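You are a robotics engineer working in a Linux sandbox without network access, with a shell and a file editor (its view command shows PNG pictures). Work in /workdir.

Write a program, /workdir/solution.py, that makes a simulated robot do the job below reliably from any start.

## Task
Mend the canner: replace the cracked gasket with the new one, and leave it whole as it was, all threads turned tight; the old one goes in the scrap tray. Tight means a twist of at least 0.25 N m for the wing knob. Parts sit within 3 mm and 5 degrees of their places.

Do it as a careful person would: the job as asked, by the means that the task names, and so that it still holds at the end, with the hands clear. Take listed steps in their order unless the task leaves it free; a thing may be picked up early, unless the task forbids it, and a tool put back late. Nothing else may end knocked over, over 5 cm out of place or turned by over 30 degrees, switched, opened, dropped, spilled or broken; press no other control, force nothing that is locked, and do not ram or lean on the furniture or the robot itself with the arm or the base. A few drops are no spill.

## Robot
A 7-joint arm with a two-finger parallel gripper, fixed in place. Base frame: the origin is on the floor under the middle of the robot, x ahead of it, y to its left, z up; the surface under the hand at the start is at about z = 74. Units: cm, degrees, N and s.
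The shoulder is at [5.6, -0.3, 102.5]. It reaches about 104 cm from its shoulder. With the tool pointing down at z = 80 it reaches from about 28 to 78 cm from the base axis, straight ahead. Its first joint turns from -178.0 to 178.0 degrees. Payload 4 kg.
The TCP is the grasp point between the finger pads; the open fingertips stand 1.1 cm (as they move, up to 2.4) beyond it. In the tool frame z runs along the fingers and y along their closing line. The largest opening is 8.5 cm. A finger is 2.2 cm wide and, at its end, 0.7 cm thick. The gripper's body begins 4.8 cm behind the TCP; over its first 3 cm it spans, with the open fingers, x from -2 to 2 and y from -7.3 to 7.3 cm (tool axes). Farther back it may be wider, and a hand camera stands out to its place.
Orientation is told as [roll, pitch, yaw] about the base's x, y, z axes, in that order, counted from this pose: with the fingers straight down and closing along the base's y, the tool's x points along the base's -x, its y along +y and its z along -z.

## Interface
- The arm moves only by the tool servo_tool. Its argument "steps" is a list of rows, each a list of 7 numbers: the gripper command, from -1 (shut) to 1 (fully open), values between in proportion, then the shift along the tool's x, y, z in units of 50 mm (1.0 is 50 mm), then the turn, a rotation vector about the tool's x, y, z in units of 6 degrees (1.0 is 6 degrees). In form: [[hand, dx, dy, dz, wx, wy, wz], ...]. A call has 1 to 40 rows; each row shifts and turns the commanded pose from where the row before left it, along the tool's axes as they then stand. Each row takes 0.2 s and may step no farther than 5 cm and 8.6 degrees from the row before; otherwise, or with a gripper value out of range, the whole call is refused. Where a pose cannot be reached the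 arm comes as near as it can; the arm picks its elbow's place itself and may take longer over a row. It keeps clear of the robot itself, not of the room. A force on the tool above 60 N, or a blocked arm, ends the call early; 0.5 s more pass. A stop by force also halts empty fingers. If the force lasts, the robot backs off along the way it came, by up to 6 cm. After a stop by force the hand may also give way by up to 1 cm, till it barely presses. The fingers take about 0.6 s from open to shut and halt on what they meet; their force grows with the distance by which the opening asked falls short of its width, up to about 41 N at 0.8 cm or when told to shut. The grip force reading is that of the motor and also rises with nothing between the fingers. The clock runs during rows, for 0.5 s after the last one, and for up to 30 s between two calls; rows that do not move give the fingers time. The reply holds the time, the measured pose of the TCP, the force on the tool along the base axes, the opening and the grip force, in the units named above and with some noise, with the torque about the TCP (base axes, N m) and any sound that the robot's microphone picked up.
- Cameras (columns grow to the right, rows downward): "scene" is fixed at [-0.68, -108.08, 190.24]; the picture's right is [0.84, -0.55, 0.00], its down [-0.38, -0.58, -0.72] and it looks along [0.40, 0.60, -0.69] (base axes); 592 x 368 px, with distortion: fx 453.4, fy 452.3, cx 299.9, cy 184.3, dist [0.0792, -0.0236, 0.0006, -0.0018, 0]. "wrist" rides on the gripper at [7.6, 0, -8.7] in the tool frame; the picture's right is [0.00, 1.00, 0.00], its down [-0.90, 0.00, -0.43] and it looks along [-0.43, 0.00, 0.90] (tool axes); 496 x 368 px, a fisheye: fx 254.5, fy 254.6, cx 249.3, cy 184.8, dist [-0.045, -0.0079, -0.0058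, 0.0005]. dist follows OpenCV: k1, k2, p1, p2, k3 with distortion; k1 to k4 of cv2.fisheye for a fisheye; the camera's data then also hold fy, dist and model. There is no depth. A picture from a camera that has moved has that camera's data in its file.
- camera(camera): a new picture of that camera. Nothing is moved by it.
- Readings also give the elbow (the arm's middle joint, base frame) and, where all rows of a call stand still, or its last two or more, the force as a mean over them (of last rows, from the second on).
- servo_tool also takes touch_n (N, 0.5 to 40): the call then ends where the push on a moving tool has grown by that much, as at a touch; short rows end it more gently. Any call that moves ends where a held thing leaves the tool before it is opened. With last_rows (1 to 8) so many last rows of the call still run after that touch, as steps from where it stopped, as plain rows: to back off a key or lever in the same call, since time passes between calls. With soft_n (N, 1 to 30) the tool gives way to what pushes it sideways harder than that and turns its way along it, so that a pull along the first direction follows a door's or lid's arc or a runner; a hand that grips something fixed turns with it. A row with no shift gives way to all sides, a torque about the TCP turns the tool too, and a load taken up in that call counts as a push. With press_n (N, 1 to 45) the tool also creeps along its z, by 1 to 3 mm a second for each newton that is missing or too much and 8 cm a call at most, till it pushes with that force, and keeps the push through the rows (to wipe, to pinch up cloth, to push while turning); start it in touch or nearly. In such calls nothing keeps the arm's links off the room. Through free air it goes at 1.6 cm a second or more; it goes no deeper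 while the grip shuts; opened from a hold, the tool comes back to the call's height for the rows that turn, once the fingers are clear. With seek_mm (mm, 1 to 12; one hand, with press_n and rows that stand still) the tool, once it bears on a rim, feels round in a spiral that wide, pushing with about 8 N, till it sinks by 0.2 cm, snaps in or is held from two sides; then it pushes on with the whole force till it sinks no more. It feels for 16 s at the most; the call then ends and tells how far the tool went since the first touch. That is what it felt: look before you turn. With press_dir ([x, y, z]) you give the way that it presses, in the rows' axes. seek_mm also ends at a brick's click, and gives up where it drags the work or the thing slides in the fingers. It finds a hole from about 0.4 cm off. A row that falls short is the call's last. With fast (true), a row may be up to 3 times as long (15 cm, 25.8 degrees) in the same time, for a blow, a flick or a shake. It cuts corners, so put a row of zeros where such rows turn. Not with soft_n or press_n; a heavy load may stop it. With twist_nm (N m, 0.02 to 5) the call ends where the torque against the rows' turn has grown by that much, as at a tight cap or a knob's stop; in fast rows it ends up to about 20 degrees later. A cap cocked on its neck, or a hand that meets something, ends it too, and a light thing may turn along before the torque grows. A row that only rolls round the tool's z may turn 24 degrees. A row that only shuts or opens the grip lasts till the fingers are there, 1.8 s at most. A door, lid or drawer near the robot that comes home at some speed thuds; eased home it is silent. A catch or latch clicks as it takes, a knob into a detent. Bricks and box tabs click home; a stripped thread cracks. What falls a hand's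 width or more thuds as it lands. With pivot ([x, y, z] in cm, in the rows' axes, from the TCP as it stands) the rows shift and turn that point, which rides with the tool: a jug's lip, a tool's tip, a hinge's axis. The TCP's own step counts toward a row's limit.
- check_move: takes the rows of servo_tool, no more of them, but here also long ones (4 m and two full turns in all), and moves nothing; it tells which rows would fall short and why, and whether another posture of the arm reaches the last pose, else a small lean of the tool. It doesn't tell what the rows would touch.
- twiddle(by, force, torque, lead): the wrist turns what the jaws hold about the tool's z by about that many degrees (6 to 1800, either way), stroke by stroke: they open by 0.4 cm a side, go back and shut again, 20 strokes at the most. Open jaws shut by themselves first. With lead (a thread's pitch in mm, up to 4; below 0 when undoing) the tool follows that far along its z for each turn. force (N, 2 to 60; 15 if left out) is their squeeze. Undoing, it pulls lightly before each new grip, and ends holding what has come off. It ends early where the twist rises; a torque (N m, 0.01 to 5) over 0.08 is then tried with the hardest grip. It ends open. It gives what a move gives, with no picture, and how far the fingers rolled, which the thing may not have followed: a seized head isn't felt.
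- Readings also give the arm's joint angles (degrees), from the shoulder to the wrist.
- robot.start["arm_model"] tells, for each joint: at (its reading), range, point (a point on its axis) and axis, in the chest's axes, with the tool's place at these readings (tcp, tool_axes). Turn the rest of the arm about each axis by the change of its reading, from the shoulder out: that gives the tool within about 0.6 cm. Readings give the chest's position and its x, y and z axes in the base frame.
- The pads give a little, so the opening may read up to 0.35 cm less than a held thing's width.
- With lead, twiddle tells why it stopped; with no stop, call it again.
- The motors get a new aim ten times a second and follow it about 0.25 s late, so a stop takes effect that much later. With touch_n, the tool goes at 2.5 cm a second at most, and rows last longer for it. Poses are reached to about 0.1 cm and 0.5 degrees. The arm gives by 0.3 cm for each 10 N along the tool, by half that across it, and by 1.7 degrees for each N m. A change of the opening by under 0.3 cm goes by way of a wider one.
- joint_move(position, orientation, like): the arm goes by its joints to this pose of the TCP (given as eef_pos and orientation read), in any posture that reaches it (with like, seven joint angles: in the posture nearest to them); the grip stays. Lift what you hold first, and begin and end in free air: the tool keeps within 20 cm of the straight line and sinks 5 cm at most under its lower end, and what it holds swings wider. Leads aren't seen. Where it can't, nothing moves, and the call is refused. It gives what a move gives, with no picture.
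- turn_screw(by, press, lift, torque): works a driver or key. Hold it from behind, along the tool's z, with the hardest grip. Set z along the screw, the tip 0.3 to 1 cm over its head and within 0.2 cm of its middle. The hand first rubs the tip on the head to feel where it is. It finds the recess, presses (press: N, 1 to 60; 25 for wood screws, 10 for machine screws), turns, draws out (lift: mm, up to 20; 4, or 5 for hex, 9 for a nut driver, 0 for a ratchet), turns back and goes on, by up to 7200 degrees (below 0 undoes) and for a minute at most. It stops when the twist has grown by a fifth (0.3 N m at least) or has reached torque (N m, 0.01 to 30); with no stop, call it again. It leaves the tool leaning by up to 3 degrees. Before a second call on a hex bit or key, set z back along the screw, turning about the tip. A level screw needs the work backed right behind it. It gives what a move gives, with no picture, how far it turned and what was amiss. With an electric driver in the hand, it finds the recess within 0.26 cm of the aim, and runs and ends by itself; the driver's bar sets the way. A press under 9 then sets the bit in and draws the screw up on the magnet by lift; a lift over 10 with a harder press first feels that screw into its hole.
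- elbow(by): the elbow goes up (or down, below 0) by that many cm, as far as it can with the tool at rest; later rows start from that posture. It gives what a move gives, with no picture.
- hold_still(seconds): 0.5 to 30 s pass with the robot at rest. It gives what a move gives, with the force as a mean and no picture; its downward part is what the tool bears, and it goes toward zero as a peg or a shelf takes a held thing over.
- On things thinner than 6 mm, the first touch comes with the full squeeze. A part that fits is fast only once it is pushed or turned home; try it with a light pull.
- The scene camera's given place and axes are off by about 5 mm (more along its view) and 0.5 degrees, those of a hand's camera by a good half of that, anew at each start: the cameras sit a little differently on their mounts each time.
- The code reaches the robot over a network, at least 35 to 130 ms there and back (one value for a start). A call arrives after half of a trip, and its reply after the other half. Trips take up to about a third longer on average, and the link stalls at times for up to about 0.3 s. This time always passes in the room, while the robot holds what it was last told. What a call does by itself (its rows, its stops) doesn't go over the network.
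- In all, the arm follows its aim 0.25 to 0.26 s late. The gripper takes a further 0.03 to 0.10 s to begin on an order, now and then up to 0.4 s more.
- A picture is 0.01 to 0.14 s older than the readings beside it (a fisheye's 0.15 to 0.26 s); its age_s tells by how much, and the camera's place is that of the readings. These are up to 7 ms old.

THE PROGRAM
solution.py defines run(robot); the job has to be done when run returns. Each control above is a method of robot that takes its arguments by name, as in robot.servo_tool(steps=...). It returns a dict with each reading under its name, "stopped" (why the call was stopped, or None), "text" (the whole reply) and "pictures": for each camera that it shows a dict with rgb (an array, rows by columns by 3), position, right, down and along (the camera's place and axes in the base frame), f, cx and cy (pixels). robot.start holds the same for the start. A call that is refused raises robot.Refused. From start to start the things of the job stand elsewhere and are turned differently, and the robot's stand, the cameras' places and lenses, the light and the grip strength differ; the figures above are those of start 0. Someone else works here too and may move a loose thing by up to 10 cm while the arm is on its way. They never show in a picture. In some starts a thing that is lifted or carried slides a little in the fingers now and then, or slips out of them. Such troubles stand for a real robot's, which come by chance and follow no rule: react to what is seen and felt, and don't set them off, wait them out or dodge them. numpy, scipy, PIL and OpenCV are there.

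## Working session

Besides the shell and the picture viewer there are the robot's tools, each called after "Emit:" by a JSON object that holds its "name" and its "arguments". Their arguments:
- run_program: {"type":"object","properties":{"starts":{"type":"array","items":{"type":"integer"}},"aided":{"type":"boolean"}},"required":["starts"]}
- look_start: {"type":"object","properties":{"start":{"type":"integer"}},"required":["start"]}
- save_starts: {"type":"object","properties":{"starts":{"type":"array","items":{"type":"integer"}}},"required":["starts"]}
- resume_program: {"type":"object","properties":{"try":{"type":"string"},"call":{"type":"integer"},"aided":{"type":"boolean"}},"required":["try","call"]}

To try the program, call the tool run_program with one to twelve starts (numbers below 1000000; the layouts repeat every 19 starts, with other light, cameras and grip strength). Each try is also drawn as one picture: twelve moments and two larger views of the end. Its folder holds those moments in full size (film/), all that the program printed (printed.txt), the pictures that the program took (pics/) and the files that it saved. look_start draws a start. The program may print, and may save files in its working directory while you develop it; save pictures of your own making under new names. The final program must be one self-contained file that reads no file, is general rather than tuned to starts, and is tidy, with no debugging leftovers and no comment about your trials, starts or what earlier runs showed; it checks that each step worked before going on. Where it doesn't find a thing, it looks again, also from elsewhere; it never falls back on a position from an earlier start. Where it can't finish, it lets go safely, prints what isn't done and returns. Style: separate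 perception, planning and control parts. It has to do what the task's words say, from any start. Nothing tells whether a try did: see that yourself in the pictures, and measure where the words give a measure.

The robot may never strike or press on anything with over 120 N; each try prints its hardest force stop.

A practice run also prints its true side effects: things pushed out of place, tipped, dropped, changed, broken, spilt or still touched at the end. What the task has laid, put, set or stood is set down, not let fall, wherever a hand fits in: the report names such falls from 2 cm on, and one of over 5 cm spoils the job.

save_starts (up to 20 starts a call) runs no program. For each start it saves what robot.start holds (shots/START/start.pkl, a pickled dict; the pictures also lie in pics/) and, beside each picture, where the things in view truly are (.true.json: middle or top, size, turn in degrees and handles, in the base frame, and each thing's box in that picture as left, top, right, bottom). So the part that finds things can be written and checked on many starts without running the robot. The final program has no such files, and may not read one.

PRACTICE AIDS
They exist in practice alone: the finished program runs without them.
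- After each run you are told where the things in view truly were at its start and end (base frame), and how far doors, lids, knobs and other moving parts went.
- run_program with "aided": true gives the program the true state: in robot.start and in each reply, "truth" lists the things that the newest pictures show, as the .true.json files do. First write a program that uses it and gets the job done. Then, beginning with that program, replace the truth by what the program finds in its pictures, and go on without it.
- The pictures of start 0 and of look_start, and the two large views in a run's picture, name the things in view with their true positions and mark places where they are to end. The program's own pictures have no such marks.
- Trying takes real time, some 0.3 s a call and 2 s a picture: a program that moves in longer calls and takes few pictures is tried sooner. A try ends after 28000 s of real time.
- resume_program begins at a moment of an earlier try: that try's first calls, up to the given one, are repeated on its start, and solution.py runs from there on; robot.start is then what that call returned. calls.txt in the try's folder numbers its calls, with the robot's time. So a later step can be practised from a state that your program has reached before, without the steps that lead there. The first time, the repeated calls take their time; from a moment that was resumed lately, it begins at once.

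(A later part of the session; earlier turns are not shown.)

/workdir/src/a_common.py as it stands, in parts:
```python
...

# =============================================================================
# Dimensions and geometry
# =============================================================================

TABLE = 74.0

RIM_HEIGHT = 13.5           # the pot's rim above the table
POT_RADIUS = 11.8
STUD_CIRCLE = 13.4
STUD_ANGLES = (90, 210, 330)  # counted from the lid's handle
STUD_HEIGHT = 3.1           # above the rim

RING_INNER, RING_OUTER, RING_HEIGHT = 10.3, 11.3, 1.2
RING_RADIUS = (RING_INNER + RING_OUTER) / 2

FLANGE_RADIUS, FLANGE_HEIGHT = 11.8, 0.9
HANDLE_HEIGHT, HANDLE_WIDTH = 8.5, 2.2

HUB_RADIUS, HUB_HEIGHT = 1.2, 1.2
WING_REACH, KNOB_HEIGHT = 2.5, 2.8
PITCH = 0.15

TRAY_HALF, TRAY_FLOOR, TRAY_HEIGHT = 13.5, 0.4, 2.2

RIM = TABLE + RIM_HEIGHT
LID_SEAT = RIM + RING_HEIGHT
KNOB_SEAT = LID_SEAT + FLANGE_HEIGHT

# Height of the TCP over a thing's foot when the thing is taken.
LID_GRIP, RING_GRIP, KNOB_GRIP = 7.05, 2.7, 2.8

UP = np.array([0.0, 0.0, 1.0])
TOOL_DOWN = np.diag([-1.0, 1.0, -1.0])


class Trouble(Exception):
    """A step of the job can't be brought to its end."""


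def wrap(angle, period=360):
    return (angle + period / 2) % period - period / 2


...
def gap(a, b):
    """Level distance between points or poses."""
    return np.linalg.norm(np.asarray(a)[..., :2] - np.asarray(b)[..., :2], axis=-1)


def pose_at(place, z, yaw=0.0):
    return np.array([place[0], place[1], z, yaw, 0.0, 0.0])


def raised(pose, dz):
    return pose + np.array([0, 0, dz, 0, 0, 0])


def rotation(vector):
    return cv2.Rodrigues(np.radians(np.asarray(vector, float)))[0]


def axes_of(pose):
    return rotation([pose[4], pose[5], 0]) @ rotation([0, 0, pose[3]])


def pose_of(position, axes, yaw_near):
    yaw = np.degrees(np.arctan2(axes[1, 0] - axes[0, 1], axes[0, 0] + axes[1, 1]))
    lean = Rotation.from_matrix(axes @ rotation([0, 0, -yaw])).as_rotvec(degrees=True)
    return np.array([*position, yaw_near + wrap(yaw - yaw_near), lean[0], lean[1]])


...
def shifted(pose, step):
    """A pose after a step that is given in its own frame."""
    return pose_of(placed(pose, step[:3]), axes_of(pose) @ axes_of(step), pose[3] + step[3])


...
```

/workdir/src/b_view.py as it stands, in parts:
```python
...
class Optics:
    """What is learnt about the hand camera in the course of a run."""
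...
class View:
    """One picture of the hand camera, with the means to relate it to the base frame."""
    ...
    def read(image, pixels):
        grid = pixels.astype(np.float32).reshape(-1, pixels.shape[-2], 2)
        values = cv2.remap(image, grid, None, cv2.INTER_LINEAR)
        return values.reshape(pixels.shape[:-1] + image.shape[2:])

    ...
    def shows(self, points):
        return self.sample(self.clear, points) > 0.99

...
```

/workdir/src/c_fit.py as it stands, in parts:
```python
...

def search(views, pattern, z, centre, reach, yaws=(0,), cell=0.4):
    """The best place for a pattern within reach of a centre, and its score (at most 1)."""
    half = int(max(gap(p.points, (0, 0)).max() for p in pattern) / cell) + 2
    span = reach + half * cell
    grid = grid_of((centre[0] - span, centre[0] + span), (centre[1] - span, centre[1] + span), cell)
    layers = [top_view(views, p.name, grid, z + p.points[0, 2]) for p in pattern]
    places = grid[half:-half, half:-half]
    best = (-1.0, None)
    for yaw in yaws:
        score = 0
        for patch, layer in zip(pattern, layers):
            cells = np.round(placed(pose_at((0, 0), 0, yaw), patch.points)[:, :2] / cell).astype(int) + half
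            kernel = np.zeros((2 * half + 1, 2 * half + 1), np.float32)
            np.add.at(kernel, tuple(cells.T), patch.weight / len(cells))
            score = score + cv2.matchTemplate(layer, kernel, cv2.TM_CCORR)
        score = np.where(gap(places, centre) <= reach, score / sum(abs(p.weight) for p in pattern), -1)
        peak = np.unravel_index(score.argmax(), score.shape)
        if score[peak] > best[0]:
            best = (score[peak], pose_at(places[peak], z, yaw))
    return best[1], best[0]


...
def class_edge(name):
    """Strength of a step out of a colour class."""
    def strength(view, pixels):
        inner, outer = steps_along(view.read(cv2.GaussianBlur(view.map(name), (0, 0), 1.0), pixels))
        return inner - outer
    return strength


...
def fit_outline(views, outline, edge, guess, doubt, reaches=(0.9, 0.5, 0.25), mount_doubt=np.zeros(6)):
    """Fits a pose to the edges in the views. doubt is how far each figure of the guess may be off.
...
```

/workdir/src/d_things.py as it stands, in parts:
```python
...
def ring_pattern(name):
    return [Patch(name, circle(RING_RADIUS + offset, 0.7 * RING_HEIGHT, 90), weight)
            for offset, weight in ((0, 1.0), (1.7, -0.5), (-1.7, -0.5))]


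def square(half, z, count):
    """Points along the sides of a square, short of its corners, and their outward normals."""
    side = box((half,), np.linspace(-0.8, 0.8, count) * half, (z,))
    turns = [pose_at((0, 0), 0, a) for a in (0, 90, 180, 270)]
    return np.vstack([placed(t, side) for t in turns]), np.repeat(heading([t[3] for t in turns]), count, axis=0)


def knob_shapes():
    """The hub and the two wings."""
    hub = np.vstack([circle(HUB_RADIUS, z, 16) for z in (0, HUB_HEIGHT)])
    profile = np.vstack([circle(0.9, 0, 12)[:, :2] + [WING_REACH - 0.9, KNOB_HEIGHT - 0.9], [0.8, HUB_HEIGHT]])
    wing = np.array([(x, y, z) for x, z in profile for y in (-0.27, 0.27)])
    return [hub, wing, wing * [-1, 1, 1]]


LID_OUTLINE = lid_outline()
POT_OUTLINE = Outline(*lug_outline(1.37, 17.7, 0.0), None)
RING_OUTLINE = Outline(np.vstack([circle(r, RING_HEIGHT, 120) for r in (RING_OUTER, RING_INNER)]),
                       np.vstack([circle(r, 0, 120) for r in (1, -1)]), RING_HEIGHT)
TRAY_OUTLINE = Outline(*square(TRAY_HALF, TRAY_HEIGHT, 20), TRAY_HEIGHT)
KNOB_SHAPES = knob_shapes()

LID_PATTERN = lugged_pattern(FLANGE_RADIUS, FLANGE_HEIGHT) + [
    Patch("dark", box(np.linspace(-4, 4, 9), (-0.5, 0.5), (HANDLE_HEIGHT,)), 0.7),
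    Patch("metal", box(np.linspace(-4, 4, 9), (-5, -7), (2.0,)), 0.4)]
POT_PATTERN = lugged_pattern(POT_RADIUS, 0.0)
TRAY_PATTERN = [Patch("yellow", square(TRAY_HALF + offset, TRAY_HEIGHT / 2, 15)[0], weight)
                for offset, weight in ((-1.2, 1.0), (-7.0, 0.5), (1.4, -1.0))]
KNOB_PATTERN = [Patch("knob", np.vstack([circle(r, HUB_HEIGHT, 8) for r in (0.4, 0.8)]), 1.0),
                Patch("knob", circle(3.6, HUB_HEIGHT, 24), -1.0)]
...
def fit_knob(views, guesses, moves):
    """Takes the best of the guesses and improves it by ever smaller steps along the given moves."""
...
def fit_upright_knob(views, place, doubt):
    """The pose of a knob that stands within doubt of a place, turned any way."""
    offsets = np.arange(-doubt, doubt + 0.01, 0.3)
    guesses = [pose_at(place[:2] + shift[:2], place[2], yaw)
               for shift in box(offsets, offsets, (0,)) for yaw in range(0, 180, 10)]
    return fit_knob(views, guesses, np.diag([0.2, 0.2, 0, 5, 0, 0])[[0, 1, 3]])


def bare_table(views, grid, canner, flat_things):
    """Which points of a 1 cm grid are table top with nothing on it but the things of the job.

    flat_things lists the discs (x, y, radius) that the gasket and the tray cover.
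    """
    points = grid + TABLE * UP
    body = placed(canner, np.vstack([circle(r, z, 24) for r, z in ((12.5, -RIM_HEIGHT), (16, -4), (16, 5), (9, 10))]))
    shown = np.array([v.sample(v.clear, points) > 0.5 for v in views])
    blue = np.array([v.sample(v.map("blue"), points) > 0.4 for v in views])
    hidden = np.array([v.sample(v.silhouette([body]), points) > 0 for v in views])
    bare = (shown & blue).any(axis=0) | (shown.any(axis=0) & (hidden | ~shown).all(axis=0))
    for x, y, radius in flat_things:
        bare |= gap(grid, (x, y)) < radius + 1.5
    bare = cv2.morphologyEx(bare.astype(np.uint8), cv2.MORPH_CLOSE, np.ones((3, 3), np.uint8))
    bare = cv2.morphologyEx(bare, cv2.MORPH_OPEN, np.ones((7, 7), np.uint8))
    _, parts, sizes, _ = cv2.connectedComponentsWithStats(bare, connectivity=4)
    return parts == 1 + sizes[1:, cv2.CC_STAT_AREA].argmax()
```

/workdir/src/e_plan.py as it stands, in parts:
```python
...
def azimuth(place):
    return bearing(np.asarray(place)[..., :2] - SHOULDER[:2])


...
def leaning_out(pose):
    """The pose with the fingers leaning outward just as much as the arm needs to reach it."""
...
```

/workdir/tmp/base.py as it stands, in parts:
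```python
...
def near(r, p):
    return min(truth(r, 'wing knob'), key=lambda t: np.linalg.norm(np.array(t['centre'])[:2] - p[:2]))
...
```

View /workdir/tmp/a.png

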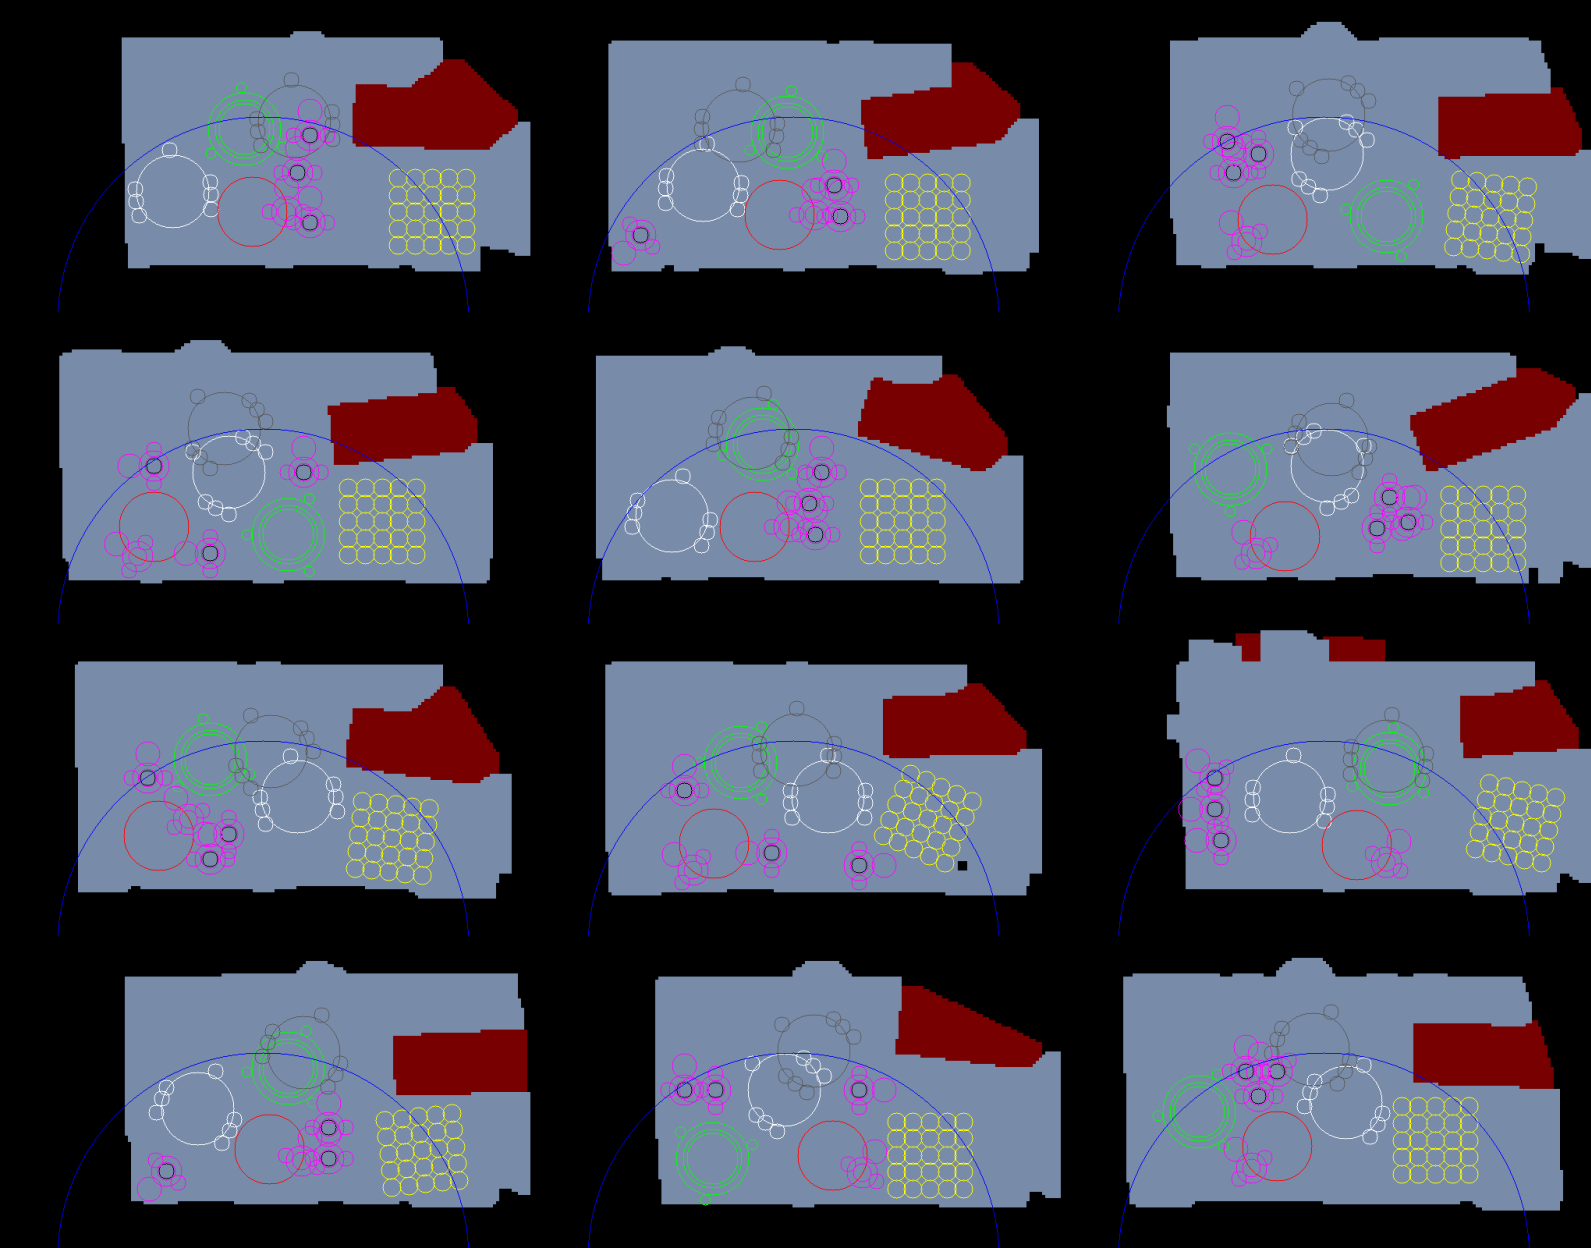

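```bash
cd /workdir; cut -c1-200 runs/014_start3/log.txt | grep -n -A22 "touch_n=2.5" | sed -n '24,47p'; grep -h -m3 "seek" runs/0*/log.txt | cut -c1-400 | head; grep -n "touch_n" runs/013_start3/log.txt runs/012_start3/log.txt | cut -c1-260
```

```text
--
135:102 servo touch_n=2.5 stopped=stopped in row 5: the force on the tool changed by as much as was aske t=516.6 p=[66.01,1.85,93.33] o=[0.1,0.2,-27.7] F=[-1.8,-1.6,-1.9] T=[0.07,0.0,-0.01] w=2.41 g=31.4
136-      knob [65.9, 1.9, 91.9] 154.0 0 [90.5, 93.3] pot [58.6, -7.5, 82.3] -38.0
137-103 hold_ seconds=0.5 t=517.7 p=[66.01,1.85,93.33] o=[0.1,0.2,-27.7] F=[-2.6,-1.5,-1.6] mF=[-2.15,-1.51,-1.4] T=[0.05,-0.01,0.01] w=2.41 g=32.4
138-104 servo press_n=4 t=519.8 p=[65.96,1.82,93.3] o=[-0.2,0.0,-87.5] F=[-5.8,-0.9,2.7] T=[0.01,-0.01,0.04] w=2.41 g=31.6
139-      knob [65.9, 1.9, 91.9] 94.0 0 [90.5, 93.3] pot [58.6, -7.5, 82.3] -38.0
140-105 servo press_n=4 t=522.0 p=[65.89,1.87,93.28] o=[-0.1,-0.5,-147.6] F=[-5.9,-1.6,3.0] T=[0.13,0.22,0.06] w=2.41 g=31.4
141-      knob [65.9, 1.9, 91.9] 35.0 0 [90.5, 93.3] pot [58.6, -7.5, 82.3] -38.0
142-106 servo press_n=4 t=524.1 p=[65.91,1.96,93.25] o=[0.2,-0.2,152.3] F=[-5.0,-1.7,4.1] T=[0.13,0.08,0.02] w=2.41 g=32.0
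143-      knob [66.0, 1.9, 91.8] -25.0 0 [90.4, 93.2] pot [58.6, -7.5, 82.3] -38.0
144-107 servo press_n=4 t=526.2 p=[65.96,1.99,93.22] o=[0.3,0.1,92.6] F=[-4.3,-1.3,4.1] T=[0.02,0.05,-0.04] w=2.41 g=31.5
145-      knob [66.0, 1.9, 91.8] -85.0 0 [90.4, 93.2] pot [58.6, -7.5, 82.3] -38.0
146-108 servo press_n=4 t=528.4 p=[66.01,1.93,93.2] o=[0.0,0.3,32.2] F=[-2.7,-0.2,3.4] T=[0.19,0.16,0.05] w=2.41 g=32.1
147-      knob [66.0, 1.9, 91.8] -145.0 0 [90.4, 93.2] pot [58.6, -7.5, 82.3] -38.0
148-109 servo t=529.9 p=[66.01,1.92,93.2] o=[0.1,0.1,32.2] F=[-4.9,1.4,-3.5] mF=[-4.91,0.89,-3.44] T=[0.05,0.13,-0.05] w=2.41 g=31.9
149-      knob [66.0, 1.9, 91.8] -145.0 0 [90.4, 93.2] pot [58.6, -7.5, 82.3] -38.0
150-110 servo t=531.1 p=[66.01,1.92,93.2] o=[0.1,0.0,32.2] F=[-4.1,0.2,2.0] T=[0.08,0.16,0.0] w=2.41 g=31.4
151-HELD True
152-111 servo t=532.5 p=[66.01,1.92,93.21] o=[0.1,0.0,32.2] F=[0.3,0.3,-0.2] mF=[-0.17,0.14,0.02] T=[0.01,0.01,0.0] w=3.61 g=0.0
153-      knob [66.0, 1.9, 91.8] -145.0 0 [90.4, 93.2] pot [58.6, -7.5, 82.3] -38.0
154-112 servo t=533.4 p=[66.1,1.63,96.52] o=[-0.1,-0.3,32.2] F=[-0.1,-0.5,0.3] T=[0.0,0.02,0.04] w=3.61 g=0.0
155-113 camer camera=wrist 
156-114 servo t=535.0 p=[66.08,1.82,96.5] o=[-0.2,-0.1,102.0] F=[0.2,0.1,-0.3] T=[0.02,-0.01,-0.04] w=0.0 g=25.8
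157-115 servo t=535.7 p=[65.28,4.4,96.2] o=[0.0,0.1,101.7] F=[-1.2,0.2,-0.6] T=[0.02,-0.03,0.01] w=0.0 g=25.6
194 servo press_n=8 seek_mm=5 stopped=stopped in row 2: it sank and bears again,or is held from two sides; t t=666.4 p=[62.85,-21.39,87.83] o=[0.5,-0.3,12.4] F=[-1.2,-0.8,2.8] mF=[0.6,-2.8,7.48] T=[0.07,0.0,-0.03] w=0.0 g=25.8 the tool went since the first touch=[0.13,-0.56,-0.47]
runs/013_start3/log.txt:23:17 servo touch_n=3 stopped=stopped in row 9: the force on the tool changed by as much as was aske t=311.2 p=[39.71,-41.23,76.97] o=[0.1,-0.1,-179.9] F=[-0.4,0.6,0.4] T=[0.13,0.04,0.01] w=0.86 g=31.4
runs/013_start3/log.txt:57:45 servo touch_n=3 stopped=stopped in row 5: the force on the tool changed by as much as was aske t=341.9 p=[57.79,2.19,90.41] o=[-0.1,0.1,-180.0] F=[0.2,-1.1,-0.5] T=[0.09,-0.06,-0.02] w=0.89 g=31.3
runs/013_start3/log.txt:93:68 servo touch_n=5 stopped=stopped in row 17: the force on the tool changed by as much as was ask t=369.3 p=[57.69,-8.64,95.8] o=[0.0,-0.1,142.1] F=[-0.6,0.8,-6.2] T=[0.07,0.07,-0.05] w=2.19 g=31.7
runs/012_start3/log.txt:17:15 servo touch_n=2 stopped=stopped in row 7: the force on the tool changed by as much as was aske t=193.6 p=[32.97,-16.04,77.31] o=[0.1,0.0,-90.0] F=[0.5,0.1,0.3] T=[-0.01,0.01,0.01] w=2.39 g=31.7
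runs/012_start3/log.txt:61:53 servo touch_n=2 stopped=stopped in row 7: the force on the tool changed by as much as was aske t=251.9 p=[32.95,-25.92,76.77] o=[-0.2,-0.2,-90.0] F=[-0.5,0.6,1.1] T=[0.02,0.0,0.0] w=2.39 g=32.2
runs/012_start3/log.txt:109:74 servo touch_n=6 stopped=stopped in row 9: the force on the tool changed by as much as was aske t=278.5 p=[61.94,32.02,81.04] o=[-0.1,0.0,142.1] F=[-0.5,-0.2,-5.8] T=[0.14,-0.16,0.05] w=2.22 g=31.8
```

```bash
cd /workdir; python3 - <<'EOF'
p='/workdir/src/c_fit.py'; s=open(p).read()
s=s.replace('''def search(views, pattern, z, centre, reach, yaws=(0,), cell=0.4):
    """The best place for a pattern within reach of a centre, and its score (at most 1)."""''','''def search(views, pattern, z, centre, reach, yaws=(0,), cell=0.4, taken=()):
    """The best pose for a pattern within reach of a centre, and its score (at most 1).

    taken lists discs (x, y, radius) in which it isn't sought.
    """''')
s=s.replace('''    best = (-1.0, None)
''','''    allowed = np.all([gap(places, centre) <= reach] + [gap(places, disc) > disc[2] for disc in taken], axis=0)
    best = (-2.0, None)
''')
s=s.replace("np.where(gap(places, centre) <= reach, score /","np.where(allowed, score /")
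open(p,'w').write(s)
p='/workdir/src/d_things.py'; s=open(p).read()
a=s.index('def bare_table')
s=s[:a]+'''# =============================================================================
# Perception: where the things are. Each finder returns a pose, or None.
# =============================================================================

def search_levels(views, pattern, near, reach, levels, yaws=(0,)):
    cell = 0.4 if reach < 20 else 0.6
    return max((search(views, pattern, z, near, reach, yaws, cell) for z in levels), key=lambda found: found[1])


def find_lid(views, near, reach, levels=(LID_SEAT, TABLE)):
    guess, score = search_levels(views, LID_PATTERN, near, reach, levels, near[3] + np.arange(-180, 180, 5))
    if score < 0.42:
        return None
    fit = fit_outline(views, LID_OUTLINE, metal_edge, guess, (1, 1, 0, 4, 0, 0), (0.9, 0.6, 0.4, 0.25))
    return fit.pose if fit.support > 0.25 else None


def find_open_pot(views, near, reach):
    guess, score = search_levels(views, POT_PATTERN, near, reach, (RIM,), near[3] + np.arange(-56, 57, 4))
    if score < 0.45:
        return None
    fit = fit_outline(views, POT_OUTLINE, metal_edge, guess, (1, 1, 0, 4, 0, 0), (0.8, 0.5, 0.3, 0.2))
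    return fit.pose if fit.support > 0.3 else None


def find_gasket(colour, views, near, reach, levels=(TABLE, RIM)):
    guess, score = search_levels(views, ring_pattern(colour), near, reach, levels)
    if score < 0.4:
        return None
    fit = fit_outline(views, RING_OUTLINE, class_edge(colour), guess, (1, 1, 0, 0, 0, 0))
    return fit.pose if fit.support > 0.25 else None


def find_tray(views, near, reach):
    guess, score = search_levels(views, TRAY_PATTERN, near, reach, (TABLE,), np.arange(0, 90, 6))
    if score < 0.45:
        return None
    fit = fit_outline(views, TRAY_OUTLINE, class_edge("yellow"), guess, (1, 1, 0, 4, 0, 0), (1.2, 0.7, 0.4))
    return fit.pose if fit.support > 0.25 else guess


def find_loose_knob(views, near, reach, taken=()):
    taken = list(taken)
    for _ in range(4):
        guess, score = search(views, KNOB_PATTERN, TABLE, near, reach, cell=0.25, taken=taken)
        if score < 0.45:
            return None
        nearest = min((v for v in views if v.shows(guess[None, :3])[0]), key=lambda v: gap(v.place, guess), default=views[0])
        pose, match = fit_upright_knob([nearest], guess, 0.6)
        if match > 0.45:
            return pose
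        taken.append((guess[0], guess[1], 2.0))
    return None


def find_knob_on_stud(view, stud):
    pose, match = fit_upright_knob([view], stud, 0.3)
    return pose if match > 0.4 else None


def find_held(name, view, expected):
    """The pose of the thing in the fingers."""
    if name.endswith("knob"):
        along_wings = np.eye(6)[0]
        guesses = [shifted(expected, shift * along_wings) for shift in np.arange(-0.9, 1.0, 0.15)]
        pose, match = fit_knob([view], [expected] + guesses, [0.15 * along_wings, 4 * np.eye(6)[3]])
        return pose if match > 0.4 else None
    if name == "lid":
        fit = fit_outline([view], LID_OUTLINE, metal_edge, expected, (0.5, 0.5, 0.2, 1, 1, 1), (0.9, 0.6, 0.4, 0.25))
    else:
        fit = fit_outline([view], RING_OUTLINE, class_edge(COLOURS[name]), expected, (0.5, 0.5, 0.2, 0, 2, 2))
    return fit.pose if fit.support > 0.3 else None


def calibrate_camera(views, lid):
    """Fits the camera's mount to views of the lid from several sides. Returns the lid's pose."""
    return fit_outline(views, LID_OUTLINE, metal_edge, lid, (1, 1, 0, 4, 0, 0), (0.9, 0.7, 0.5, 0.3, 0.2, 0.2),
                       np.array([0.3, 0.3, 0.3, 0.4, 0.4, 0.4])).pose


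'''+s[a:]
s=s.replace("KNOB_SHAPES = knob_shapes()\n",'KNOB_SHAPES = knob_shapes()\nCOLOURS = {"new gasket": "red", "old gasket": "grey"}\n')
open(p,'w').write(s)
p='/workdir/src/a_common.py'; s=open(p).read()
s=s.replace('''def wrap(angle''','''class Dropped(Exception):
    """What was held has left the fingers."""


def attempts(count, failure):
    """Counts the tries at something, and gives up after the last."""
    yield from range(count)
    raise Trouble(failure)


def wrap(angle''',1)
s=s.replace('''def rotation(vector)''','''def turned(pose, angle):
    return pose + np.array([0, 0, 0, angle, 0, 0])


def rotation(vector)''',1)
open(p,'w').write(s)
p='/workdir/src/d_things.py'; s=open(p).read()
s=s.replace("turns = [pose_at((0, 0), 0, a) for a in (0, 90, 180, 270)]","turns = [pose_at((0, 0), 0, a) for a in (0, 90, 180, 270)]")
open(p,'w').write(s)
EOF
cat > src/f_arm.py <<'EOF'


# =============================================================================
# Control: the arm
# =============================================================================

ROWS_PER_CALL, SHIFT_UNIT, TURN_UNIT, FULL_OPENING = 40, 5.0, 6.0, 8.5
SHUT = 0.0


def tool_step(before, after):
    """The shift and the turn, along the tool's axes, from one pose to the next."""
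    axes = axes_of(before) @ TOOL_DOWN
    turn = Rotation.from_matrix(axes.T @ axes_of(after) @ TOOL_DOWN).as_rotvec(degrees=True)
    return axes.T @ (after - before)[:3], turn


class Motion:
    """Rows for servo_tool, built on from a commanded pose and opening."""

    def __init__(self, pose, opening):
        self.pose, self.opening = pose, opening
        self.rows, self.aims = [], []

    def step(self, pose):
        shift, turn = tool_step(self.pose, pose)
        row = np.concatenate([[2 * self.opening / FULL_OPENING - 1], shift / SHIFT_UNIT, turn / TURN_UNIT])
        self.rows.append(np.round(row, 6).tolist())
        self.aims.append((pose, self.opening))
        self.pose = pose
        return self

    def wait(self):
        return self.step(self.pose)

    def fingers(self, opening):
        self.opening = opening
        return self.wait()

    def roll(self, angle, per_row=22.5):
        count = int(np.ceil(abs(angle) / per_row - 1e-6))
        for _ in range(count):
            self.step(turned(self.pose, angle / count))
        return self

    def by(self, change, stride=0.5):
        """A short, even move."""
        count = max(1, int(np.ceil(np.linalg.norm(change[:3]) / stride)))
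        for _ in range(count):
            self.step(self.pose + change / count)
        return self

    def up(self, dz, stride=0.5):
        return self.by(raised(np.zeros(6), dz), stride)

    def to(self, pose, stride=4.0, turn=8.0):
        """A straight move that starts and ends gently; the hand leans where it couldn't reach upright."""
        change = leaning_out(pose) - self.pose
        if np.abs(np.delete(change, 3)).max() < 1e-3:
            return self.roll(change[3], 2.5 * turn)
        for count in itertools.count(max(1, int(np.linalg.norm(change[:3]) / stride))):
            lengths = np.array([0.5] + [1.0] * count + [0.5])
            poses = [leaning_out(self.pose + part * change) for part in np.cumsum(lengths) / lengths.sum()]
            steps = np.linalg.norm([tool_step(a, b) for a, b in zip([self.pose] + poses, poses)], axis=2)
            if (steps <= [stride, turn]).all():
                break
        for pose in poses:
            self.step(pose)
        return self


class Arm:
    """Runs motions and keeps the commanded pose (aim) and the latest readings."""

    def __init__(self, robot):
        self.robot, self.optics = robot, Optics()
        self._note(robot.start)
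        self.aim, self.asked_opening = self.pose, min(self.opening, FULL_OPENING)

    def _note(self, reply):
        position = np.array(reply["eef_pos"], float)
        axes = Rotation.from_euler("xyz", reply["orientation"], degrees=True).as_matrix()
        self.pose = pose_of(position, axes, azimuth(position) + 180 + reply["joint angles"][6])
        self.opening = reply["opening"]

    def motion(self):
        return Motion(self.aim, self.asked_opening)

    def run(self, motion, **options):
        """Carries out a motion. Tells whether it ended early on what the options ask for."""
        for first in range(0, len(motion.rows), ROWS_PER_CALL):
            rows = motion.rows[first:first + ROWS_PER_CALL]
            reply = self.robot.servo_tool(steps=rows, **options)
            self._note(reply)
            self.aim, self.asked_opening = motion.aims[first + len(rows) - 1]
            stopped = reply["stopped"] or ""
            if stopped or "press_n" in options:
                self.aim = self.pose
            if "left the tool" in stopped:
                raise Dropped()
            if "blocked" in stopped or "limit" in stopped:
                raise Trouble(f"the arm met something ({stopped})")
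            if stopped:
                return True
        return False

    def follow(self, poses, opening=None, stride=4.0, turn=8.0):
        motion = self.motion()
        if opening is not None:
            motion.opening = opening
        for pose in poses:
            if not np.allclose(leaning_out(pose), motion.pose, atol=0.02):
                motion.to(pose, stride, turn).wait()
        self.run(motion.wait())

    def settle(self, pose, tolerance=0.07, tries=3):
        """Takes out what friction in the joints leaves between the hand and a pose."""
        for _ in range(tries):
            error = pose - self.pose
            if np.linalg.norm(error[:3]) < tolerance and abs(error[3]) < 0.25:
                return
            self.run(self.motion().by(error * [0.7, 0.7, 0.7, 0.0, 0, 0] + turned(np.zeros(6), np.clip(error[3], -3, 3))))

    def fingers(self, opening):
        self.run(self.motion().fingers(opening))

    def lower(self, z, touch, stride=0.3):
        """Goes down to a height. Tells whether it touched something on the way."""
        return self.run(self.motion().up(z - self.pose[2], stride), touch_n=touch)

    def weigh(self):
        """The downward force on the tool."""
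        reply = self.robot.hold_still(seconds=0.5)
        self._note(reply)
        return -reply["mean force"][2]

    def look(self):
        return View(self.robot.camera(camera="wrist")["pictures"]["wrist"], self.optics, self.pose, self.opening)
EOF
```

```text
(no output)
```

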